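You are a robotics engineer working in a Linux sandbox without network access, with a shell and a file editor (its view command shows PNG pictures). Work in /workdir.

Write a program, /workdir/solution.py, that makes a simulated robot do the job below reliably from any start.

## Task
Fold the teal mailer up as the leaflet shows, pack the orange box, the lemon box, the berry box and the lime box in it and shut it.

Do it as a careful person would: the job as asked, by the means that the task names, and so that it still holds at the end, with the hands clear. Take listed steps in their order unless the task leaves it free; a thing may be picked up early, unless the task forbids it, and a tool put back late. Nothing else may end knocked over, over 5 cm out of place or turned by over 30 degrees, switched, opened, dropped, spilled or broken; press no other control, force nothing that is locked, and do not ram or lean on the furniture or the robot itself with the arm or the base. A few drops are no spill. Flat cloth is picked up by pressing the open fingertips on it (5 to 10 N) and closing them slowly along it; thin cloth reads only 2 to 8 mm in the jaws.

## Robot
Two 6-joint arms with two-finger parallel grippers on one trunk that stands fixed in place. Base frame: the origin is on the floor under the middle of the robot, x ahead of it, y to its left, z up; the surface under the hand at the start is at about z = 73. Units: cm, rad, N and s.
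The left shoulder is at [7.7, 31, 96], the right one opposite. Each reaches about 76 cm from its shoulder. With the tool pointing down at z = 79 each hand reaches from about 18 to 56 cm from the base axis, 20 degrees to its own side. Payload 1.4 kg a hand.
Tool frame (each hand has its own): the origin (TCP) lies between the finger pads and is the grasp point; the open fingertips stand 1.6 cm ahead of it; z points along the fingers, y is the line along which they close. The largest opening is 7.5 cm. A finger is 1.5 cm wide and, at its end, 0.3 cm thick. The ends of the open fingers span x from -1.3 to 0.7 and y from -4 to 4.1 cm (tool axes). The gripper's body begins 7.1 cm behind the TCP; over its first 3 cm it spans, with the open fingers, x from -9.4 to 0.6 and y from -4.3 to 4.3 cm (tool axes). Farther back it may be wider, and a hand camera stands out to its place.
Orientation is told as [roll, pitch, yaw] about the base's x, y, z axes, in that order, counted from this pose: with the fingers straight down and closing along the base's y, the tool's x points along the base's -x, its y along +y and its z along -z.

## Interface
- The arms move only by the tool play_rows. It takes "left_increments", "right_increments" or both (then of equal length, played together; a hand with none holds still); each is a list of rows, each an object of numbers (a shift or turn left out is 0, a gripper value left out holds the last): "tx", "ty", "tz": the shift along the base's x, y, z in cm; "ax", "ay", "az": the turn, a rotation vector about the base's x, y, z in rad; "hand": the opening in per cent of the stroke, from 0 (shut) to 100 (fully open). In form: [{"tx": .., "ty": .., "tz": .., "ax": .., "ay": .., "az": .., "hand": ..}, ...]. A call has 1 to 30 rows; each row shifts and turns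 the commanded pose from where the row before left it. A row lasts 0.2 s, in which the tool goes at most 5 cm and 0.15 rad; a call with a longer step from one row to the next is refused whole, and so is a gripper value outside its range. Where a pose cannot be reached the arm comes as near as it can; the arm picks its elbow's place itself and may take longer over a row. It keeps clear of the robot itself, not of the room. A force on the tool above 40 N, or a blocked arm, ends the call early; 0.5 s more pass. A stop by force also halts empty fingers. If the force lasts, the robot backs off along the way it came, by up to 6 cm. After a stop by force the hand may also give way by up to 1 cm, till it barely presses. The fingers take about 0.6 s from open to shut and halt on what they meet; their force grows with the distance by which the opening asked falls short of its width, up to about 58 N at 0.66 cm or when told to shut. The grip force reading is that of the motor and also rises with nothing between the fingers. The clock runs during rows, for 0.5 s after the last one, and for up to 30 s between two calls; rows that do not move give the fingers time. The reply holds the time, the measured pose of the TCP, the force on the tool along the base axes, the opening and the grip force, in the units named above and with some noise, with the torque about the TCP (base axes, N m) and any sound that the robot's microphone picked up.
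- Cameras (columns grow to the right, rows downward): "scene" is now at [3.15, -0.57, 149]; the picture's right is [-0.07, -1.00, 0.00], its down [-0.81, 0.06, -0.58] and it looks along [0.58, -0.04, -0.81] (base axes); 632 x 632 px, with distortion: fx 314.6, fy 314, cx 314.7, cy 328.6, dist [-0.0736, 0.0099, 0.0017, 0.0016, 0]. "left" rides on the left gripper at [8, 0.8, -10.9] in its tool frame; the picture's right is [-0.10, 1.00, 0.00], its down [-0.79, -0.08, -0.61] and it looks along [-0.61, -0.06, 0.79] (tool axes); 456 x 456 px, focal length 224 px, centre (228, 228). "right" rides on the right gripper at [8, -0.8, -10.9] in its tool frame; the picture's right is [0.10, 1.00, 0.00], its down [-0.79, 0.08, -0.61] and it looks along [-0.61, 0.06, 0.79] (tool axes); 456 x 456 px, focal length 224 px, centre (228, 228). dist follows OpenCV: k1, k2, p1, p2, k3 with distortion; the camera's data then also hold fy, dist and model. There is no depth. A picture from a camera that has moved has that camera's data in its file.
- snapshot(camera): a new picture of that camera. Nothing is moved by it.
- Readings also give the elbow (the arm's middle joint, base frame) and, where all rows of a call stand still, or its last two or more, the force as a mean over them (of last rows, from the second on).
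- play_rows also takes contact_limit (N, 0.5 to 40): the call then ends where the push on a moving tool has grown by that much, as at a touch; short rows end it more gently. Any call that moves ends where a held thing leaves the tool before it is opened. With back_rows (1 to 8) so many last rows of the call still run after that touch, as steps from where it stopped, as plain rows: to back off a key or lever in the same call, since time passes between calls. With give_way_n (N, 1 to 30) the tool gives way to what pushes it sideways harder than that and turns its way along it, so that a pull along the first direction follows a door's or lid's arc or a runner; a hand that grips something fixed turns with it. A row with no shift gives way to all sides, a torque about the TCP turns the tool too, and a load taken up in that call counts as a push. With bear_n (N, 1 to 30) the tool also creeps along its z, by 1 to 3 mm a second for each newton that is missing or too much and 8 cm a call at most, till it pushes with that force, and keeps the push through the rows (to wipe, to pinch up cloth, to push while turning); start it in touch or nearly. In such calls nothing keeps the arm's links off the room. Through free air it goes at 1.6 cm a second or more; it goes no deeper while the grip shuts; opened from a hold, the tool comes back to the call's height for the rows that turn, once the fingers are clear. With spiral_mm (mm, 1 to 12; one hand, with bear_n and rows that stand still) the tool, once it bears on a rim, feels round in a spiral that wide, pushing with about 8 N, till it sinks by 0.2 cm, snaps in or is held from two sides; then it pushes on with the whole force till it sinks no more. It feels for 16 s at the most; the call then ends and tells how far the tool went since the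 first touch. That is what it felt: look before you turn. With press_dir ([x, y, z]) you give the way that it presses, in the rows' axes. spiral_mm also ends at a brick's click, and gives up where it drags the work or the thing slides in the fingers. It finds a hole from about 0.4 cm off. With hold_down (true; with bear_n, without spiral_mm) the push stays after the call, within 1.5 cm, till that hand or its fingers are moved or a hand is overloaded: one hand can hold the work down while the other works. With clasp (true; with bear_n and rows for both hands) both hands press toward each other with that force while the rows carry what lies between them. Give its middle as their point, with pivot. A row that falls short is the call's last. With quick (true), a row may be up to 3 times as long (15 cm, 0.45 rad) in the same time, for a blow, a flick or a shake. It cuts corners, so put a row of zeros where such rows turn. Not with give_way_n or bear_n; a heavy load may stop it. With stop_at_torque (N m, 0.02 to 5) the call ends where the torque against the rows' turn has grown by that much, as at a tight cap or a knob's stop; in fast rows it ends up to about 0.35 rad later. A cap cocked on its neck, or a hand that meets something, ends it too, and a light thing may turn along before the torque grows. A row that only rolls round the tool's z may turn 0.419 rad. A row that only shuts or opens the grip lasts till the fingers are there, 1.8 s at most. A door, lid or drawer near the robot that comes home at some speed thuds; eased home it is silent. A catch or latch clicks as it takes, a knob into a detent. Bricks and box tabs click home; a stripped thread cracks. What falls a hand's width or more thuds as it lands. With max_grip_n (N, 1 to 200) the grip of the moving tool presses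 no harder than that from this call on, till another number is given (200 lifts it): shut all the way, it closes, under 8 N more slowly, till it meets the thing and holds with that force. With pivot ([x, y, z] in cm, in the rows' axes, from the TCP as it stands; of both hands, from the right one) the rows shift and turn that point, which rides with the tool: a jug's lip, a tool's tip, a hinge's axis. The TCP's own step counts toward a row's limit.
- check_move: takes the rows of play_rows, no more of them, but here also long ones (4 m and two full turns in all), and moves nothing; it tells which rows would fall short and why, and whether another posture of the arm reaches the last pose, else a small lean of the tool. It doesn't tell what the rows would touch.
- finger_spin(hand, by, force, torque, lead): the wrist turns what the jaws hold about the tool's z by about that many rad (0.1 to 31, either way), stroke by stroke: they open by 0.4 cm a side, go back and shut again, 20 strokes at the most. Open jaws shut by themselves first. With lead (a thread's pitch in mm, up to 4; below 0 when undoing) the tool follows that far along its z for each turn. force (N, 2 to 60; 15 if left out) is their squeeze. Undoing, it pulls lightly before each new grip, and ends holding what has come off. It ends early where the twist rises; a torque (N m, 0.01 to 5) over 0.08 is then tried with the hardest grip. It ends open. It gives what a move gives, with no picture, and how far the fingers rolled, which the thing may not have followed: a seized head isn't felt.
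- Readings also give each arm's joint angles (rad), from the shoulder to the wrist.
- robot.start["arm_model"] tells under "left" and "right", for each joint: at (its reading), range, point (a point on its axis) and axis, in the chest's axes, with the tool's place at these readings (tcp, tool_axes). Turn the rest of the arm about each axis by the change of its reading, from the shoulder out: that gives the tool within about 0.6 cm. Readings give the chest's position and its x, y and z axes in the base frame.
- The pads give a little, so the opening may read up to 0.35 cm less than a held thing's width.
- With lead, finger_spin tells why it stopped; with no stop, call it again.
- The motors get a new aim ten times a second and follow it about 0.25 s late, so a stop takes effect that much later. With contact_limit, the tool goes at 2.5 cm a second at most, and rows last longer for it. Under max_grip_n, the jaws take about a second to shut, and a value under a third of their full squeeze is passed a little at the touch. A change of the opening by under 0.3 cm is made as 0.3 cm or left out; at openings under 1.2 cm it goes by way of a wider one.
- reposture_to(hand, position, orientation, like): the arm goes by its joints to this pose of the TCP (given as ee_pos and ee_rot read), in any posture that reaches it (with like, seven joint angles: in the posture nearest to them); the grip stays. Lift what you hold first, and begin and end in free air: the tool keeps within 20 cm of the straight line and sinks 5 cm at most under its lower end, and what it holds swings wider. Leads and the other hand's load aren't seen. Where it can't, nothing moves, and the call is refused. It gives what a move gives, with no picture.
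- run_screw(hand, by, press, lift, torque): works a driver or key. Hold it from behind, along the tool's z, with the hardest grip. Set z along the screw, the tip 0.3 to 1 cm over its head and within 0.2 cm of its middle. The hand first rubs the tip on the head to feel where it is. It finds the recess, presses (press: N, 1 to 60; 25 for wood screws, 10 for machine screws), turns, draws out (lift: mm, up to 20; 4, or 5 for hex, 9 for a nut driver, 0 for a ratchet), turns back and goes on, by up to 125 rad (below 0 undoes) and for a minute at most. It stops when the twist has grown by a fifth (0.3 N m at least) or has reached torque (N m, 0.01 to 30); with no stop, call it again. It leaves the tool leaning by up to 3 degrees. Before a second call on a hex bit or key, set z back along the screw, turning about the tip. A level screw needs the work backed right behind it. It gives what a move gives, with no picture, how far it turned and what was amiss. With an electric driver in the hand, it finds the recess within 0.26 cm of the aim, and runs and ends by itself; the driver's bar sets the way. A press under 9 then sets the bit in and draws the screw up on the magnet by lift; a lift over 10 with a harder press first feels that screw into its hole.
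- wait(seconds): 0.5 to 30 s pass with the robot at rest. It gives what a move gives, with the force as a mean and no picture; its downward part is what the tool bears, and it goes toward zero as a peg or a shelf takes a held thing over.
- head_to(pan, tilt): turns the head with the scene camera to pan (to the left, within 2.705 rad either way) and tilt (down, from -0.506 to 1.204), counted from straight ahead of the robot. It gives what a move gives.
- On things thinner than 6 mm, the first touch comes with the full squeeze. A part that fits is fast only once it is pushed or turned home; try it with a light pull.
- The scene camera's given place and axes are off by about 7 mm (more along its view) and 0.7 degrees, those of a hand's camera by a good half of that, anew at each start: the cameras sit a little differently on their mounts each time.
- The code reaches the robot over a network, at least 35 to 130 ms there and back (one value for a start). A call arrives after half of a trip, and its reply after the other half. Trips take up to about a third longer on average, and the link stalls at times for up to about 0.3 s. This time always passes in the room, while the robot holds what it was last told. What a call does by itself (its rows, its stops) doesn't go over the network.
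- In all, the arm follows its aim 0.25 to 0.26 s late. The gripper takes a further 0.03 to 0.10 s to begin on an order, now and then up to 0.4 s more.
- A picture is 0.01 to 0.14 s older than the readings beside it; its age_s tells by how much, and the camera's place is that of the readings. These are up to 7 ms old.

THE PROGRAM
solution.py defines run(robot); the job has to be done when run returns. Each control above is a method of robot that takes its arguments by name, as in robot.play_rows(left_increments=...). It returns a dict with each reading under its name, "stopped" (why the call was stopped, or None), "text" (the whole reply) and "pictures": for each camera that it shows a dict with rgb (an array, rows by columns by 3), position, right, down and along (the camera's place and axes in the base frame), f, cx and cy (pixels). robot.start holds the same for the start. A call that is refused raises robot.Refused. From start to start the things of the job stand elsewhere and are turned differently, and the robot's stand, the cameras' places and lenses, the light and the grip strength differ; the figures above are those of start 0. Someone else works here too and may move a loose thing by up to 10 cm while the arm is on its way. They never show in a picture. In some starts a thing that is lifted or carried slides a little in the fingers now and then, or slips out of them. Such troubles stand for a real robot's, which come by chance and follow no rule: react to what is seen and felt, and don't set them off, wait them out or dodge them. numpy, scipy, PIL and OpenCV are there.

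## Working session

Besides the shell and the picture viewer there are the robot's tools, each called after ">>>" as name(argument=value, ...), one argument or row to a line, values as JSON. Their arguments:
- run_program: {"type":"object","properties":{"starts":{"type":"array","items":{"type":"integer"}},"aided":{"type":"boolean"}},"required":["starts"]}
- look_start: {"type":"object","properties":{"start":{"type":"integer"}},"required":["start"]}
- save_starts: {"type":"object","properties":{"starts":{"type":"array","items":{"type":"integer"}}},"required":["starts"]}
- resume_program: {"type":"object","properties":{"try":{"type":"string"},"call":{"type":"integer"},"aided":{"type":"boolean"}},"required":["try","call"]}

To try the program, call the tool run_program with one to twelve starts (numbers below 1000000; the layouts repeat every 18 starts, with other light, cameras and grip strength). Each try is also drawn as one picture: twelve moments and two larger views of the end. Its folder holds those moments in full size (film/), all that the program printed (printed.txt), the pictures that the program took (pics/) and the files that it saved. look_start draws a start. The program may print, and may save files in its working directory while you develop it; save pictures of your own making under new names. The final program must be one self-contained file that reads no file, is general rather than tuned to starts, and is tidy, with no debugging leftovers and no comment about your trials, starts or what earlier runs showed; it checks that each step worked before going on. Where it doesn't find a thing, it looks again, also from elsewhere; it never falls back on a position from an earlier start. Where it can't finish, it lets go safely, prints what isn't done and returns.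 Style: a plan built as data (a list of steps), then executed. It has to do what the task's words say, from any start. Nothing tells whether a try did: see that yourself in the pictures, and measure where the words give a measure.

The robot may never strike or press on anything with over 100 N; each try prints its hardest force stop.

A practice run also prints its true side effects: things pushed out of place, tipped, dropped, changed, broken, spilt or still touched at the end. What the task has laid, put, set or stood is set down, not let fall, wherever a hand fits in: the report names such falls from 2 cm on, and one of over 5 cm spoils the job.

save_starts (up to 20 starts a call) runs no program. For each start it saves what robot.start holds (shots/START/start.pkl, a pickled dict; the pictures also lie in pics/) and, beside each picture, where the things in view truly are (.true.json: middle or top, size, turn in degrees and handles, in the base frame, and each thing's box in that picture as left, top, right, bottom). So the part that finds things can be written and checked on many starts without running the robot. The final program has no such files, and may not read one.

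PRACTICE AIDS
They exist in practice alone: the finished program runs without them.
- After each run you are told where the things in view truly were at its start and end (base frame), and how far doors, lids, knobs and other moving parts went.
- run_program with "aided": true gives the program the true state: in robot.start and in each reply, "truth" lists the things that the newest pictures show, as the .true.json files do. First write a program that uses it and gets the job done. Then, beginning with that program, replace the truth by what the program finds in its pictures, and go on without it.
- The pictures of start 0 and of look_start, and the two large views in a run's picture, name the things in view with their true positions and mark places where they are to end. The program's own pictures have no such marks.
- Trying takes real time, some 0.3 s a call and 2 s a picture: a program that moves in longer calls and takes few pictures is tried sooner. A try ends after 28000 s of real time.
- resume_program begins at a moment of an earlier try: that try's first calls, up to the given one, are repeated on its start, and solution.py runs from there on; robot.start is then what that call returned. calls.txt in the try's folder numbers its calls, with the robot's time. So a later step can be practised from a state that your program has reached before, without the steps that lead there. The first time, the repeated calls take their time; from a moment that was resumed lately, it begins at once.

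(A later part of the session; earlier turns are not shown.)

```bash
cd /workdir && cat src/c_robot.py src/d_cal.py src/d_watch.py
```

```text
# ---------------------------------------------------------------- the arms

TIP = np.array([0.0, 0.0, 1.6])                 # end of the shut fingers, tool frame
STROKE = 7.5
STIFFNESS = np.array([80.0, 70.0, 80.0, 10.0, 10.0, 10.0])              # N m / rad
FRICTION = np.array([0.004, 0.014, 0.0125, 0.009, 0.007, 0.0065])       # rad that a joint trails by
BACKLASH = np.array([0.0025, 0.001, 0.001, 0.001, 0.0017, 0.0015])      # rad that a link trails its motor by
SAG = np.array([0.0, -0.005, 0.003, 0.003, 0.0, 0.0])
BODY_LIMITS = (([0.0, 0.0, -21.6], 23.0), ([10.0, 0.0, -12.5], 18.5))   # wrist and camera: least x
LEAST_ELBOW = 0.35                                                      # rad; a straighter arm is too soft
LANDING = 1.0                                                           # height from which fingers sink slowly
MIDDLE = np.array([0.6, 0.6, 1.6, 0.9, 1.57, 0.0])                      # a posture to start searches from


class Pose:
    """Where the fingertip is to be, the tool's axes, and the force (N) and torque (N cm) it is to exert there.

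    pace is the way (cm) per row on the straight line to this pose; with None the joints swing straight there.
    """

    def __init__(self, tip, axes, force=(0, 0, 0), opening=None, pace=2.0):
        self.tip, self.axes, self.opening, self.pace = np.array(tip, float), axes, opening, pace
        self.force = np.r_[force, np.zeros(6 - len(force))]

    def shifted(self, shift, force=(0, 0, 0), opening=None, pace=2.0):
        return Pose(self.tip + shift, self.axes, force, opening, pace)

    @property
    def room(self):
        """How much nearer to the robot's chest the wrist and the camera may come."""
        return min((self.tip + self.axes @ point)[0] - least for point, least in BODY_LIMITS)

    def backed(self, way):
        """This pose drawn back along the fingers, as far as the robot's chest allows."""
        shift = -way * self.axes[:, 2]
        shift[0] = max(shift[0], min(-self.room, 0))
        return self.shifted(shift, opening=self.opening)

    def swung(self):
        return self.shifted(0, opening=self.opening, pace=None)

    def toward(self, other, share):
        axes = turn(share * turn_vector(other.axes @ self.axes.T)) @ self.axes
        return Pose(self.tip + share * (other.tip - self.tip), axes,
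                    self.force + share * (other.force - self.force), other.opening)

    def rows_to(self, other, pace):
        """How many rows the way to another pose takes."""
        angle = np.linalg.norm(turn_vector(other.axes @ self.axes.T))
        return max(np.linalg.norm(other.tip - self.tip) / pace, angle / min(0.13, 0.04 + 0.045 * pace),
                   np.linalg.norm(other.force[:3] - self.force[:3]) / 8)


class Arm:
    """One arm: its calibration, its readings and what it was last told."""

    def __init__(self, start, side):
        self.side, self.chain = side, Chain(start, side)
        self.true, self.mount, self.limits = self.chain, np.zeros(6), self.chain.limits.copy()
        self.limits[2, 0] = LEAST_ELBOW
        self.read(start)
        self.rest_here()
        self.aim, self.aim_known = self.told, True

    def read(self, reply):
        self.joints = np.array(reply[f"{self.side}_joint angles"], float)[JOINTS]
        self.opening = reply[f"{self.side}_opening"]
        self.told = (np.array(reply[f"{self.side}_ee_pos"], float), read_rotation(reply[f"{self.side}_ee_rot"]))

    def rest_here(self):
        """Give up the arm's goal for its present place."""
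        self.wanted, self.lead, self.trim = self.joints.copy(), np.zeros(6), np.zeros(6)
        self.force = np.zeros(6)

    def pose_at(self, joints):
        tcp, axes = self.true.pose(joints)
        return Pose(tcp + axes @ TIP, axes)

    @property
    def pose(self):
        return self.pose_at(self.joints)

    @property
    def goal(self):
        return self.pose_at(self.wanted).shifted(0, self.force)

    def solve(self, pose, near=None, margin=0.03):
        """The joint readings for a pose, or None where it is out of reach."""
        q, miss = self.true.solve(pose.tip - pose.axes @ TIP, pose.axes, MIDDLE if near is None else near)
        low, high = self.limits.T
        return q if miss < 0.05 and (q > low + margin).all() and (q < high - margin).all() else None

    def reaches(self, poses, margin=0.1):
        return all(pose.room > 0 and self.solve(pose, margin=margin) is not None for pose in poses)

    def easy_axes(self, points):
        """The most upright axes, the camera toward the shoulder, in which the fingertip gets to all the points."""
        away = np.mean(points, 0) - self.chain.points[0]
        yaw = np.degrees(np.arctan2(-away[1], -away[0]))
        for pitch in (0, 10, 20, 30, 38, 45, 52):
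            axes = tool_axes(yaw, pitch)
            if self.reaches((Pose(point, axes) for point in points), 0.2):
                break
        return axes

    def tip_jacobian(self, joints):
        tcp, tool, points, axes = self.true.links(joints)
        return np.c_[np.cross(axes, tcp + tool @ TIP - points), axes].T

    @property
    def bend(self):
        """By how much the joints give way to the force that the arm is to exert."""
        return self.tip_jacobian(self.wanted).T @ self.force / 100 / STIFFNESS

    def shares(self, first, last):
        """How far each row goes along a straight way; rows are short where the fingers come down on the table."""
        count = 1 + int(first.rows_to(last, last.pace))
        high, low = (pose.tip[2] - TABLE_Z - abs(pose.axes[2, 1]) * self.opening / 2 for pose in (first, last))
        if low > LANDING or high - low < 0.45 * count:
            return np.arange(1, count + 1) / count
        split = max(high - LANDING, 0) / (high - low)
        return np.r_[np.linspace(0, split, 1 + int(np.ceil(split * count)))[1:],
                     np.linspace(split, 1, 2 + int((1 - split) * (high - low) / 0.4))[1:]]

    def track(self, poses):
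        """(joints, force, opening) for each row of the way through the poses."""
        rows, last, joints = [], self.goal, self.wanted
        for pose in poses:
            if pose.pace is None:
                first, joints = joints, self.reach(pose)
                way = [self.pose_at(first + k / 8 * (joints - first)) for k in range(9)]
                count = 1 + int(8 * max(a.rows_to(b, 4.0) for a, b in zip(way, way[1:])))
                rows += [(first + k / count * (joints - first), pose.force, pose.opening) for k in range(1, count + 1)]
            else:
                for share in self.shares(last, pose):
                    between = last.toward(pose, share)
                    joints = self.reach(between, joints)
                    rows.append((joints, between.force, between.opening))
            last = pose
        return rows

    def reach(self, pose, near=None):
        """The joint readings for a pose; at the end of a joint's range the hand leans a little instead."""
        def misses(joints):
            reached = self.pose_at(joints)
            return np.r_[reached.tip - pose.tip, 2 * turn_vector(reached.axes @ pose.axes.T)]

        joints = self.solve(pose, near)
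        if joints is None:
            low, high = self.limits.T + [[0.03], [-0.03]]
            guess, _ = self.true.solve(pose.tip - pose.axes @ TIP, pose.axes, MIDDLE if near is None else near)
            joints = least_squares(misses, np.clip(guess, low, high), bounds=(low, high), max_nfev=12).x
            if np.linalg.norm(misses(joints)) > 0.45:
                raise Trouble(f"the {self.side} hand cannot reach {pose.tip.round(1)}")
        return joints

    def advance(self, joints, force):
        """Move the aim so that the joints come to these angles against friction and a force; gives the step."""
        self.lead = np.clip(self.lead + 3 * (joints - self.wanted), -FRICTION, FRICTION)
        self.wanted, self.force = joints, force
        low, high = self.chain.limits.T
        aim = self.chain.pose(np.clip(joints + self.lead + self.trim + self.bend - SAG, low + 0.01, high - 0.01))
        return self.aim_at(aim)

    def guess_aim(self):
        """Where the robot aims after a stop: at the arm's place, less what a push has sprung back by since."""
        sprung = 0.55 * np.clip(self.bend, -FRICTION, FRICTION)
        self.aim, self.aim_known = self.chain.pose(self.joints + sprung), False

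    def aim_at(self, aim):
        step = np.r_[aim[0] - self.aim[0], turn_vector(aim[1] @ self.aim[1].T)]
        self.aim = aim
        return step


def increments(step, parts, opening=None):
    """The rows that make a step (shift and turn) in equal parts."""
    row = dict(zip(("tx", "ty", "tz", "ax", "ay", "az"), map(float, step / parts)))
    return [row if opening is None else row | {"hand": float(np.clip(100 * opening / STROKE, 0, 100))}] * parts


def row_at(rows, share):
    """The row of (joints, force, opening) at a share of the way through a track."""
    place = max(share * len(rows) - 1, 0)
    (joints, force, _), after = rows[int(place)], rows[min(int(np.ceil(place)), len(rows) - 1)]
    return joints + place % 1 * (after[0] - joints), force + place % 1 * (after[1] - force), after[2]


class Rig:
    """The robot: moves the calibrated arms and takes pictures."""

    def __init__(self, robot):
        self.robot = robot
        self.arms = {side: Arm(robot.start, side) for side in SIDES}
        self.errors = np.zeros(40)          # of the scene camera and of both arms, as calibrated
        self.reply, self.clicks = robot.start, 0

    def take(self, reply):
        self.reply = reply
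        self.clicks += "click" in str(reply.get("heard"))
        for arm in self.arms.values():
            arm.read(reply)

    def play(self, tracks, holding=False, **options):
        """Play rows of (joints, force, opening), for one arm or for both at once."""
        count = max(len(rows) for rows in tracks.values())
        waiting = [{side: row_at(rows, (k + 1) / count) for side, rows in tracks.items()} for k in range(count)]
        while waiting:
            played, done = {side: [] for side in tracks}, []
            for number, rows in enumerate(waiting):
                if len(done) > 24:
                    break
                steps = {side: self.arms[side].advance(*row[:2]) for side, row in rows.items()}
                parts = 1 + int(max(max(np.linalg.norm(s[:3]) / 4.9, np.linalg.norm(s[3:]) / 0.148)
                                    for s in steps.values()))
                done += [number + 1] * parts
                for side, step in steps.items():
                    played[side] += increments(step, parts, rows[side][2])
            self.take(self.robot.play_rows(**{f"{side}_increments": rows for side, rows in played.items()}, **options))
            stop = self.reply["stopped"]
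            if stop:
                self.recover(tracks)
                if holding or "left the tool" not in stop:
                    for side in tracks:
                        self.arms[side].rest_here()
                    raise Trouble(f"a move was cut short: {stop}")
                waiting = waiting[done[int(re.search(r"row (\d+)", stop).group(1)) - 1] - 1:]
            elif "out of reach" in self.reply["text"]:
                raise Trouble("a pose was out of reach")
            else:
                waiting = waiting[done[-1]:]

    def recover(self, moving):
        """A stop leaves both arms aiming at where they are: have one that stood still take up its push again."""
        for arm in self.arms.values():
            arm.guess_aim()
        for side, arm in self.arms.items():
            if side not in moving and arm.force.any():
                self.play({side: [(arm.wanted, arm.force * share, None) for share in (0.5, 1)]})

    def move(self, side, *poses, **options):
        self.move_both({side: poses}, **options)

    def wait(self, seconds):
        self.take(self.robot.wait(seconds=seconds))

    def move_both(self, paths, **options):
        for side, poses in paths.items():
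            if poses[0].pace is None:
                self.arms[side].trim = np.zeros(6)
        self.play({side: self.arms[side].track(poses) for side, poses in paths.items()}, **options)

    def move_together(self, stages):
        """Move hands through lists of poses, stage by stage, so that they begin and end each stage at once."""
        for paths in zip(*stages.values()):
            self.move_both(dict(zip(stages, paths)))

    def settle(self, *sides, within=0.12, tries=3):
        """Take out what the free hands still miss their goals by."""
        for _ in range(tries):
            arms = [self.arms[side] for side in sides]
            arms = [arm for arm in arms if np.linalg.norm(arm.pose.tip - arm.goal.tip) > within]
            if not arms:
                return
            for arm in arms:
                miss = arm.wanted - arm.joints
                moving = np.abs(miss) > 0.0015
                arm.trim = np.clip(np.where(moving, arm.trim + miss * 0.8, arm.trim), -2 * FRICTION, 2 * FRICTION)
                arm.lead = np.where(moving & (miss * arm.lead < 0), 0.6 * FRICTION * np.sign(miss), arm.lead)
            self.play({arm.side: [(arm.wanted, arm.force, None)] for arm in arms})

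    def follow(self, side, poses):
        """Lead a hand through poses under a load, making up for each miss by force; gives the force added last."""
        extra = np.zeros(3)
        for pose in poses:
            pose.force[:3] += extra
            self.move(side, pose)
            extra = np.clip(extra + 1.3 * (pose.tip - self.arms[side].pose.tip), -3, 3)
        return extra

    def lower(self, side):
        """Let a hand down till it touches something."""
        way = self.arms[side].pose.tip[2] - TABLE_Z - 1.2
        self.take(self.robot.play_rows(**{f"{side}_increments": [{"tz": -way / 12}] * 12}, contact_limit=6))
        self.recover(SIDES)

    def free(self, side):
        """Ease off, open the jaws a little and draw a hand back from wherever it is."""
        arm = self.arms[side]
        rows = increments(arm.aim_at(arm.told), 8, arm.opening + 2) + increments(arm.pose.backed(8).tip - arm.pose.tip + 2 * UP, 5)
        self.take(self.robot.play_rows(**{f"{side}_increments": rows}))
        arm.rest_here()
        arm.guess_aim()
        if self.reply["stopped"]:
            self.recover([side])

    def aim_anew(self, side):
        """Have the robot take a free hand's place for its aim."""
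        arm = self.arms[side]
        arm.rest_here()
        arm.aim, arm.aim_known = arm.told, True
        self.take(self.robot.reposture_to(hand=side, position=list(self.reply[f"{side}_ee_pos"]), like=list(
            self.reply[f"{side}_joint angles"]), orientation=list(self.reply[f"{side}_ee_rot"])))

    def look(self, camera):
        reply = self.robot.snapshot(camera=camera)
        self.clicks += "click" in str(reply.get("heard"))
        view = View(camera, reply["pictures"][camera])
        if camera in self.arms:
            view.ride_on(self.arms[camera])
        self.place_camera(view)
        return view

    def place_camera(self, view):
        """Put a view's camera where the calibration has it."""
        position, axes = view.told
        if view.camera in self.arms:
            arm = self.arms[view.camera]
            tcp, tool = arm.true.pose(view.joints)
            view.position, view.axes = tcp + tool @ (position + arm.mount[:3]), tool @ turn(arm.mount[3:]) @ axes
        else:
            view.position, view.axes = position + self.errors[:3], turn(self.errors[3:6]) @ axes


def tool_axes(yaw, pitch=0.0, lean=0.0, toward=0.0):
    """Fingers down with the camera on the side `yaw`, that side dipped by `pitch`, then leaned to point `toward`."""
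    side = about(UP, toward) @ [1.0, 0.0, 0.0]
    return about(np.cross(side, UP), lean) @ about(UP, yaw) @ about([0, 1, 0], pitch) @ np.diag([1.0, -1.0, -1.0])


class Stance:
    """A way to hold a hand at the mailer. Places and angles are written for the right hand, mirrored for the left."""

    def __init__(self, mailer, side, yaw=0.0, pitch=0.0, lean=0.0, toward=90.0):
        sign, axes = SIDES[side], tool_axes(yaw, pitch, lean, toward)
        self.origin, self.frame = mailer.origin, mailer.axes * [sign, 1, 1]
        self.axes = self.frame @ axes * [1, sign, 1]
        self.corner = 0.55 * np.clip(pitch / 10, -1, 1) * self.axes[:, 0]      # the fingertip's lower corner
        self.across = -self.frame @ axes[:, 1]

    def at(self, point, force=(0, 0, 0), opening=None, pace=2.0, finger=0.0):
        """The pose with the fingertip, or a finger that far along the jaws' line, at a point (u, v, height)."""
        lever, force = self.corner + finger * self.across, self.frame @ np.asarray(force, float)
        return Pose(self.origin + self.frame @ np.asarray(point, float) - lever, self.axes,
                    np.r_[force, np.cross(lever, force)], opening, pace)


FINGERTIPS = np.array([[0.5, -4.03, 1.6], [0.5, 4.03, 1.6]])      # open, tool frame


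def fingertip_misses(views):
    """Where the open fingertips show in one hand's pictures, as a function of its camera's mount error."""
    view = copy.copy(views[0])
    bright = np.max([other.smooth.max(2) for other in views], 0)
    position, axes = view.position, view.axes = view.told
    found = []
    for tip in FINGERTIPS:
        column, row = view.project(tip).astype(int)
        patch = cv2.resize(bright[row - 20:row + 40, column - 30:column + 30], None, fx=4, fy=4)
        dark = np.percentile(patch, 3)
        mask = patch < dark + 0.4 * (np.percentile(patch[:120], 50) - dark)
        _, labels, stats, _ = cv2.connectedComponentsWithStats(mask.astype(np.uint8))
        rows, columns = np.nonzero(labels == 1 + stats[1:, cv2.CC_STAT_AREA].argmax())
        top = np.array([columns[rows < rows.min() + 8].mean(), rows.min()])
        found.append((top + 0.5) / 4 - 0.5 + [column - 30, row - 20])

    def misses(mount):
        view.position, view.axes = position + mount[:3], turn(mount[3:]) @ axes
        return (view.project(FINGERTIPS) - found).ravel()

    return misses


def calibrate(rig, sightings):
    """Fit the arms' and cameras' errors to pictures of the flat blank; gives the blank's last place.

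    Each sighting is a list of the blank's rough place and the views of it there.
    """
    arms, views = list(rig.arms.values()), [view for _, *views in sightings for view in views]
    tips = [fingertip_misses([view for view in views if view.camera == arm.side]) for arm in arms]
    per_arm = np.r_[[0.02] * 6, 0.8, 0.5, 0.4, 0.012, 0.012, [0.3] * 3, [0.006] * 3]
    spreads = np.r_[[0.6] * 3, [0.01] * 3, per_arm, per_arm, [3.0, 3.0, 5.0] * len(sightings)]

    def unpack(x):
        rig.errors = x[:40]
        for arm, errors in zip(arms, x[6:40].reshape(2, -1)):
            arm.true, arm.mount = arm.chain.adjusted(errors[:6], errors[6:9], errors[9:11]), errors[11:]
        for view in views:
            rig.place_camera(view)
        return [moved for (mailer, *seen), shift in zip(sightings, x[40:].reshape(-1, 3))
                for moved in [mailer.moved(PLACE, shift)] * len(seen)]

    def fingertips(_):
        return np.concatenate([4 * soften(misses(arm.mount), 1.5) for arm, misses in zip(arms, tips)])

    reaches = [8, 4, 2.5, 2] if rig.errors.any() else [24, 14, 8, 4, 2.5, 2]
    x, misses = fit_outline(views, unpack, np.r_[rig.errors, np.zeros(len(spreads) - 40)], spreads, reaches, fingertips)
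    return unpack(x)[-1], misses


# ---------------------------------------------------------------- keeping track of things

CENTRE = np.array([0.0, 6.0, 0.15])     # middle of the flat blank's upper face
SURVEY = [((0, 0, 17), (-90, 0, 0, 0)), ((10, 0, 12), (30, 20, 0, 0)), ((6, -2, 11), (-120, 0, 25, 180))]
FREE_GRIP = 30


def stands(mailer, side):
    """Whether a side wall stays up by itself, which it does only with its tabs in their slots."""
    return mailer[f"{side} outer"] > 76


class Watcher:
    """Knows where the mailer, the boxes and the table are, and where the hands wait."""

    def __init__(self, robot):
        self.rig = Rig(robot)
        self.mailer = self.table = self.scene = self.holder = None
        self.boxes, self.sightings = {}, []
        self.touching, self.rubbed, self.clicked, self.latched = set(), set(), set(), set()

    def wait_at(self, poses):
        arms = self.rig.arms
        paths = {side: [pose] for side, pose in poses.items()
                 if arms[side].goal.rows_to(pose, 1) > 1 or arms[side].opening < STROKE - 0.5}
        if paths:
            self.rig.move_both(paths, max_grip_n=FREE_GRIP)
        for side in poses:
            if not arms[side].aim_known:
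                self.rig.aim_anew(side)

    def rest(self, *sides):
        """Take hands out of the scene camera's view of the table."""
        self.wait_at({side: Pose([27, -41 * SIDES[side], 99], tool_axes(-135 * SIDES[side]), opening=STROKE, pace=None)
                      for side in sides})

    def lookout(self, side):
        """The pose from which a hand's camera sees the mailer end on."""
        return Stance(self.table.places["upright"], side, -15, 35).at([20, -3, 16], opening=STROKE, pace=None)

    def look_out(self, *sides):
        self.wait_at({side: self.lookout(side) for side in sides})

    def survey(self):
        """Look at the flat blank from all round, and calibrate the arms and cameras on it."""
        rig = self.rig
        rig.take(rig.robot.head_to(pan=0, tilt=1.0))
        self.rest(*SIDES)
        self.scene = rig.look("scene")
        self.mailer, share = find_blank(self.scene)
        if share < 0.5:
            raise Trouble("the flat mailer does not show")
        x, y, _ = self.mailer.place(CENTRE)
        middle, views = Mailer({"x": np.clip(x - 6, 35, 41), "y": np.clip(y, -8, 8), "yaw": -90}), [self.scene]
        for side, arm in rig.arms.items():
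            poses = [Stance(middle, side, *stance).at(point, opening=STROKE, pace=None) for point, stance in SURVEY]
            for pose in poses + ([self.lookout(side)] if self.table else []):
                if arm.solve(pose) is not None:
                    rig.move(side, pose)
                    views.append(rig.look(side))
            self.rest(side)
        self.confirm()
        self.mailer, _ = calibrate(rig, self.sightings + [[self.mailer, *views]])
        self.sightings.append([self.mailer, *views])
        self.boxes = find_boxes(self.scene)
        self.table = self.table or Table(self.scene, self.mailer, self.boxes)

    def confirm(self):
        """Make sure that the mailer still lies where it was last seen."""
        teal = cv2.erode(np.uint8(self.scene.cyan > TEAL), np.ones((3, 3))) & self.scene.cover(self.mailer)
        if (teal & (self.rig.look("scene").yellow > WOOD)).sum() > 0.05 * teal.sum():
            raise Trouble("the mailer has moved")

    def see(self, expected):
        """Find the mailer anew, knowing which creases have been worked on and what they should have come to."""
        self.look_out(*SIDES)
        views = [self.rig.look(camera) for camera in ("scene", *SIDES)]
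        fixed = [f"{side} {part}" for side in self.latched for part in ("outer", "rim", "inner", "front ear", "back ear")]
        fixed += ["front", "back"] * (len(self.latched) == 2)
        self.scene, self.mailer = views[0], fit_mailer(views, self.mailer, expected, dict.fromkeys(fixed, 90.0))
        standing = {side for side in SIDES if stands(self.mailer, side)}
        self.mailer = self.mailer.but({f"{side} {part}": 90.0 for side in standing for part in ("rim", "inner")})
        self.latched = standing & self.clicked
```

```bash
cd /workdir && cat src/a_geom.py src/b_xboxes.py
```

```text
import copy
import itertools
import re
from collections import namedtuple
from contextlib import contextmanager, suppress

import cv2
import numpy as np
from scipy.ndimage import map_coordinates
from scipy.optimize import least_squares
from scipy.signal import find_peaks
from scipy.spatial import cKDTree
from scipy.spatial.transform import Rotation

SIDES = {"left": -1, "right": 1}        # sign of each hand's side along the mailer's length
TABLE_Z = 73.0
UP = np.array([0.0, 0.0, 1.0])


class Trouble(Exception):
    """A step could not be done."""


# ---------------------------------------------------------------- geometry

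def turn(vector):
    return cv2.Rodrigues(np.asarray(vector, float))[0]


def turn_vector(matrix):
    return Rotation.from_matrix(matrix).as_rotvec()


def about(axis, degrees):
    return turn(np.asarray(axis, float) * np.radians(degrees))


def unit(vector):
    vector = np.asarray(vector, float)
    return vector / np.linalg.norm(vector, axis=-1, keepdims=True)


def wrap(degrees, period=360.0):
    return (degrees + period / 2) % period - period / 2


FINGERS_DOWN = np.diag([-1.0, 1.0, -1.0])


def read_rotation(angles):
    return Rotation.from_euler("xyz", angles).as_matrix() @ FINGERS_DOWN


# ---------------------------------------------------------------- the mailer
# Flat coordinates (cm): u along the floor's length, v toward the lid, w out of the inner face.

CARD = 0.16
WALL = 5.0              # height of the walls
HALF_V = 4.89           # creases of the front and back wall
EAR_U = 8.05            # creases of the ears
SIDE_U = 8.28           # creases of the outer side walls
LID_U = 7.46            # creases of the lid's wings
LID = 9.58              # depth of the lid


def _panels():
    """name: (parent, point on the crease, crease axis, outline), parents first."""
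    def both(half):
        return half + [(-u, v) for u, v in reversed(half)]

    notch = [(1.1 * np.cos(a), -9.9 + 1.05 * np.sin(a)) for a in np.radians([70, 35, 0])]
    panels = {
        "floor": (None, (0, 0), (1, 0), both([(SIDE_U, -HALF_V), (SIDE_U, HALF_V)])),
        "front": ("floor", (0, -HALF_V), (-1, 0), both(notch + [(EAR_U, -9.9), (EAR_U, -HALF_V)])),
        "back": ("floor", (0, HALF_V), (1, 0), both([(EAR_U, HALF_V), (EAR_U, 9.89)])),
        "lid": ("back", (0, 9.89), (1, 0), both([(LID_U, 9.89), (LID_U, 19.47)])),
        "tuck": ("lid", (0, 19.47), (1, 0),
                 both([(7.0, 19.47), (7.0, 22.0), (6.75, 22.95), (6.0, 23.7), (5.0, 23.95)])),
    }
    ear = [(EAR_U, 5.08), (12.15, 5.08), (12.5, 5.45), (12.5, 8.05), (10.2, 9.6), (EAR_U, 9.72)]
    right = {
        "front ear": ("front", EAR_U, [(u, -v) for u, v in reversed(ear)]),
        "back ear": ("back", EAR_U, ear),
        "outer": ("floor", SIDE_U, [(SIDE_U, -4.9), (13.29, -4.9), (13.29, 4.9), (SIDE_U, 4.9)]),
        "rim": ("{} outer", 13.29, [(13.29, -4.65), (13.76, -4.65), (13.76, 4.65), (13.29, 4.65)]),
        "inner": ("{} rim", 13.76, [(13.76, -4.62), (18.58, -4.32), (18.58, 4.32), (13.76, 4.62)]),
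        "wing": ("lid", LID_U, [(LID_U, 10.0), (8.7, 10.5), (9.7, 11.3), (10.7, 12.5),
                                (11.58, 14.1), (11.58, 17.6), (LID_U, 19.0)]),
    }
    for side, s in SIDES.items():
        for name, (parent, crease, outline) in right.items():
            outline = [(s * u, v) for u, v in outline][::s]
            panels[f"{side} {name}"] = (parent.format(side), (s * crease, 0), (0, -s), outline)
    return {name: (parent, np.r_[point, 0.0], np.r_[axis, 0.0], np.c_[outline, np.zeros(len(outline))])
            for name, (parent, point, axis, outline) in panels.items()}


PANELS = _panels()
PLACE = ("x", "y", "yaw")


class Mailer:
    """Where the mailer lies (x, y, yaw) and how far each crease is folded, all angles in degrees."""

    def __init__(self, values):
        self.values = {name: 0.0 for name in PANELS if name != "floor"} | values

    def __getitem__(self, key):
        return self.values[key]

    def but(self, changes):
        return Mailer(self.values | changes)

    def moved(self, keys, steps):
        return self.but({key: self[key] + step for key, step in zip(keys, steps)})

    @property
    def axes(self):
        return about(UP, self["yaw"])

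    @property
    def origin(self):
        return np.array([self["x"], self["y"], TABLE_Z])

    def place(self, point):
        """From the mailer's axes (u, v, height over the table) to the base frame."""
        return np.asarray(point, float) @ self.axes.T + self.origin

    def local(self, point):
        return (np.asarray(point, float) - self.origin) @ self.axes

    def frames(self):
        """For each panel, the rotation and shift that take its flat coordinates to the base frame."""
        frames = {"floor": (self.axes, self.origin + UP * CARD / 2)}
        for name, (parent, point, axis, _) in PANELS.items():
            if parent:
                rot, shift = frames[parent]
                fold = about(axis, self[name])
                frames[name] = (rot @ fold, shift + rot @ (point - fold @ point))
        return frames

    def outlines(self):
        return {name: PANELS[name][3] @ rot.T + shift for name, (rot, shift) in self.frames().items()}


# ---------------------------------------------------------------- arm kinematics

JOINTS = [0, 1, 3, 4, 5, 6]


class Chain:
    """The six joints of one arm."""

    def __init__(self, start, side):
        model = start["arm_model"][side]
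        chest = np.array(start["chest position"], float)
        self.zero = np.array(model["at"])[JOINTS]
        self.limits = np.array(model["range"])[JOINTS]
        self.points = np.array(model["point"])[JOINTS] + chest
        self.axes = unit(np.array(model["axis"])[JOINTS])
        self.tcp = np.array(model["tcp"]) + chest
        self.tool = Rotation.from_matrix(np.array(model["tool_axes"]).T).as_matrix()

    def adjusted(self, offsets, shift, tilt):
        """This chain with offsets in its joints, and with its shoulder shifted and tilted."""
        chain, rot, shoulder = copy.copy(self), turn(np.r_[tilt, 0.0]), self.points[0]
        chain.zero, chain.axes, chain.tool = self.zero - offsets, self.axes @ rot.T, rot @ self.tool
        chain.points, chain.tcp = ((p - shoulder) @ rot.T + shoulder + shift for p in (self.points, self.tcp))
        return chain

    def links(self, q):
        """The TCP, the tool's axes, and a point and the direction of each joint's axis."""
        rot, shift, points, axes = np.eye(3), np.zeros(3), [], []
        for point, axis, angle in zip(self.points, self.axes, q - self.zero):
            points.append(rot @ point + shift)
            axes.append(rot @ axis)
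            step = turn(axis * angle)
            shift = shift + rot @ (point - step @ point)
            rot = rot @ step
        return rot @ self.tcp + shift, rot @ self.tool, np.array(points), np.array(axes)

    def pose(self, q):
        return self.links(q)[:2]

    def solve(self, position, rotation, q, lever=20.0):
        """Joint angles near q for a pose, and by how much (cm) they miss it."""
        for _ in range(60):
            tcp, tool, points, axes = self.links(q)
            miss = np.r_[position - tcp, lever * cv2.Rodrigues(rotation @ tool.T)[0].ravel()]
            if np.linalg.norm(miss) < 0.005:
                break
            jac = np.vstack([np.cross(axes, tcp - points).T, lever * axes.T])
            step = np.linalg.solve(jac.T @ jac + 0.5 * np.eye(6), jac.T @ miss)
            q = q + step * min(1.0, 0.4 / np.abs(step).max())
        return q, np.linalg.norm(miss)


# ---------------------------------------------------------------- the boxes and the table

BOX = np.array([8.2, 3.15, 1.8])
LABEL = np.array([7.3, 2.4])
BOXES = ("orange", "lemon", "berry", "lime")
COLOURS = {"wood": (0, 0), "white": (-0.12, 0.46), "teal": (-0.7, 0.45),       # log of red and blue to green, less the wood's
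           "orange": (0.42, -0.5), "lemon": (0.03, -0.7), "berry": (0.42, 0.7), "lime": (-0.42, -0.35)}

Box = namedtuple("Box", "bottom axes")          # middle of the underside; x along its length


def colour_maps(view):
    """For each known colour, how likely each pixel is to show it."""
    logs = np.log(view.smooth + 4)
    chroma = logs[..., ::2] - logs[..., 1:2]
    chroma -= np.median(chroma[(view.yellow > WOOD) & (view.smooth.max(2) < 250)], 0)
    distances = np.array([((chroma - np.float32(colour)) ** 2).sum(2) for colour in COLOURS.values()])
    weights = np.exp((distances.min(0) - distances) / 0.06)
    return dict(zip(COLOURS, weights / weights.sum(0)))


def rectangle(size, z, count=12):
    """Points along a level rectangle's border."""
    t = np.linspace(-0.5, 0.5, count)
    ends = np.full(count, 0.5)
    points = np.vstack([np.c_[t, ends], np.c_[t, -ends], np.c_[ends, t][1::2], np.c_[-ends, t][1::2]])
    return np.c_[points * size, np.full(len(points), z)]


def box_score(view, maps, name, box, blur):
    """How well a picture shows the box's label and colour at this place: about 1 for a clear view."""
    def share(colour, points):
        return view.sample(maps[colour], view.project(points @ box.axes.T + box.bottom)).mean()

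    eye = (view.position - box.bottom) @ box.axes
    label = share("white", rectangle(LABEL - blur, BOX[2])) - share("white", rectangle(LABEL + blur, BOX[2]))
    walls = np.vstack([rectangle(BOX[:2], z) for z in (0.3, 0.9, 1.5)])
    facing = ((np.abs(walls[:, :2]) > BOX[:2] / 2 - 0.01) & (np.sign(walls[:, :2]) * eye[:2] > BOX[:2] / 2)).any(1)
    painted = np.vstack([walls[facing], rectangle((LABEL + BOX[:2]) / 2, BOX[2])])
    return (label + share(name, painted) - share(name, rectangle(BOX[:2] + 3.5, BOX[2] / 2))) / 1.5


def fit_box(view, maps, name, placed, spans):
    """The best of the boxes placed(x) for parameters x within their spans, and its score."""
    x, pixel = np.zeros(len(spans)), np.linalg.norm(placed(np.zeros(len(spans))).bottom - view.position) / view.focal[0]
    for zoom in (1, 0.5, 0.2, 0.08):
        for k, span in enumerate(spans):
            tries = x + np.outer(np.linspace(-zoom, zoom, 9), span * np.eye(len(spans))[k])
            scores = [box_score(view, maps, name, placed(t), max(0.8 * zoom, 2 * pixel, 0.25)) for t in tries]
            x = tries[np.argmax(scores)]
    return placed(x), max(scores)


def fit_lying(view, maps, name, box, reach):
    return fit_box(view, maps, name, lambda x: Box(box.bottom + box.axes @ [x[1], x[0], 0], about(UP, x[2]) @ box.axes),
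                   [reach, reach, 10])


def find_boxes(view):
    """The boxes that a picture shows lying on the table."""
    maps, cell = colour_maps(view), 0.35
    xs, ys = np.arange(15, 85, cell), np.arange(-62, 62, cell)
    flat = {colour: view.from_above(maps[colour], xs, ys, TABLE_Z + BOX[2]) for colour in ("white", *BOXES)}
    grid = np.stack(np.meshgrid(*[np.arange(-20, 21) * cell] * 2, indexing="ij"), -1)
    best = {name: (0.0, None) for name in BOXES}
    for yaw in range(0, 180, 10):
        beyond = (np.abs(grid @ about(UP, yaw)[:2, :2]) - LABEL / 2).max(2)
        inside, rim, around = (np.float32(zone / zone.sum()) for zone in (
            beyond < -0.1, (beyond > 0) & (beyond < 0.9), (beyond > 1.8) & (beyond < 2.8)))
        label = np.maximum(cv2.filter2D(flat["white"], -1, inside - rim), 0.05)
        for name in BOXES:
            score = label * cv2.filter2D(flat[name], -1, rim - around)
            i, j = np.unravel_index(score.argmax(), score.shape)
            if score[i, j] > best[name][0]:
                best[name] = (score[i, j], Box(np.array([xs[i], ys[j], TABLE_Z]), about(UP, yaw)))
    fits = {name: fit_lying(view, maps, name, box, 0.6) for name, (_, box) in best.items() if box}
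    return {name: box for name, (box, score) in fits.items() if score > BOX_SHOWS and not any(
        better > score and np.linalg.norm(other.bottom - box.bottom) < 2.5 for other, better in fits.values())}


def boxes_in(view, mailer):
    """The places along the open mailer of the boxes that lie across its floor, told by their labels."""
    us, vs = np.arange(-8, 8.01, 0.05), np.linspace(-2.3, 2.9, 14)
    pixels = view.project(mailer.place(np.stack(np.broadcast_arrays(us[:, None], vs, CARD + BOX[2]), -1)))
    white, teal = (np.convolve(profile, np.ones(47) / 47, "same") for profile in (
        np.percentile(view.sample(view.smooth.min(2), pixels), 70, axis=1), view.sample(view.cyan, pixels).mean(1)))
    peaks = find_peaks(white, distance=52)[0]
    return [us[k] for k in peaks if teal[k] < 0.27 and abs(us[k]) < 6.5]


BOX_SHOWS = 0.3
HULL = np.array([(x, side * y, -z) for x, y, z in ((9.8, 2, 12.5), (0.5, 6, 8), (-9.4, 4.5, 8), (-4.4, 4, 17), (-4.4, 4, 23))
                 for side in (-1, 1)])          # outer points of a hand, from its fingertip


class Table:
    """A map of the free table top round the blank, and the places chosen on it to work at."""

    CELL = 0.5
    XS, YS = np.arange(10, 90, CELL), np.arange(-60, 60, CELL)

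    def __init__(self, view, mailer, boxes):
        wood = view.from_above(np.float32(view.yellow > WOOD), self.XS, self.YS, TABLE_Z) > 0.5
        light = view.from_above(view.smooth[..., 1], self.XS, self.YS, TABLE_Z)
        seam = cv2.morphologyEx(light, cv2.MORPH_CLOSE, np.ones((1, 7))) > 1.3 * light
        seam = cv2.morphologyEx(np.uint8(seam), cv2.MORPH_OPEN, np.ones((9, 1)))
        things = self.cover([*mailer.outlines().values(), *map(footprint, boxes.values())], 1.5)
        top = cv2.morphologyEx(np.uint8(wood & (seam == 0) | things), cv2.MORPH_OPEN, np.ones((3, 3)))
        _, parts = cv2.connectedComponents(top, connectivity=4)
        self.top = parts == np.bincount(parts[things]).argmax()
        bare = self.top & ~things
        front = np.percentile(self.XS[bare[:, np.abs(self.YS) < 25].argmax(0)], 25)
        band = (self.XS > front + 3) & (self.XS < front + 30)
        left = np.median(self.YS[::-1][self.top[band, ::-1].argmax(1)])
        self.top &= (self.XS[:, None] >= front) & (self.YS <= left)
        y = np.clip(left - 37, -5, 2)
        ahead = self.top[self.XS > front + 15][:, np.abs(self.YS - y) < 9]
        back = front + 15 + self.CELL * np.percentile(ahead.argmin(0), 20)
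        first = np.clip(min(back - 25.5, max(35.5, front + 12.5)), 31, 43)
        self.edges = (front, back, left)
        self.places = {name: Mailer({"x": x, "y": y, "yaw": -90.0})
                       for name, x in (("first", first), ("flat", min(first, 35.5)), ("upright", 41.5))}

    def has_room(self, pose):
        """Whether a hand in this pose keeps away from what stands behind and beside the free top."""
        points, (_, back, left) = pose.tip + HULL @ pose.axes.T, self.edges
        x, y, _ = points[points[:, 2] < TABLE_Z + 19].T
        free = self.top[tuple(np.minimum(np.searchsorted(cells, at), len(cells) - 1) for cells, at in ((self.XS, x), (self.YS, y)))]
        return bool(((left - 82 < y) & (y < left + 10) & (free | (x < back - 1) | (y > left - 3))).all())

    def cover(self, polygons, margin):
        """The cells within a margin of these polygons."""
        mask = np.zeros((len(self.XS), len(self.YS)), np.uint8)
        for polygon in polygons:
            cells = (np.asarray(polygon)[:, :2] - [self.XS[0], self.YS[0]]) / self.CELL
            cv2.fillPoly(mask, [np.round(cells[:, ::-1]).astype(np.int32)], 1)
        return cv2.distanceTransform(1 - mask, cv2.DIST_L2, 3) * self.CELL <= margin


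def footprint(box, margin=(0, 0)):
    corners = np.array([[1, 1, 0], [1, -1, 0], [-1, -1, 0], [-1, 1, 0]]) * np.r_[BOX[:2] / 2 + margin, 0]
    return corners @ box.axes.T + box.bottom
```

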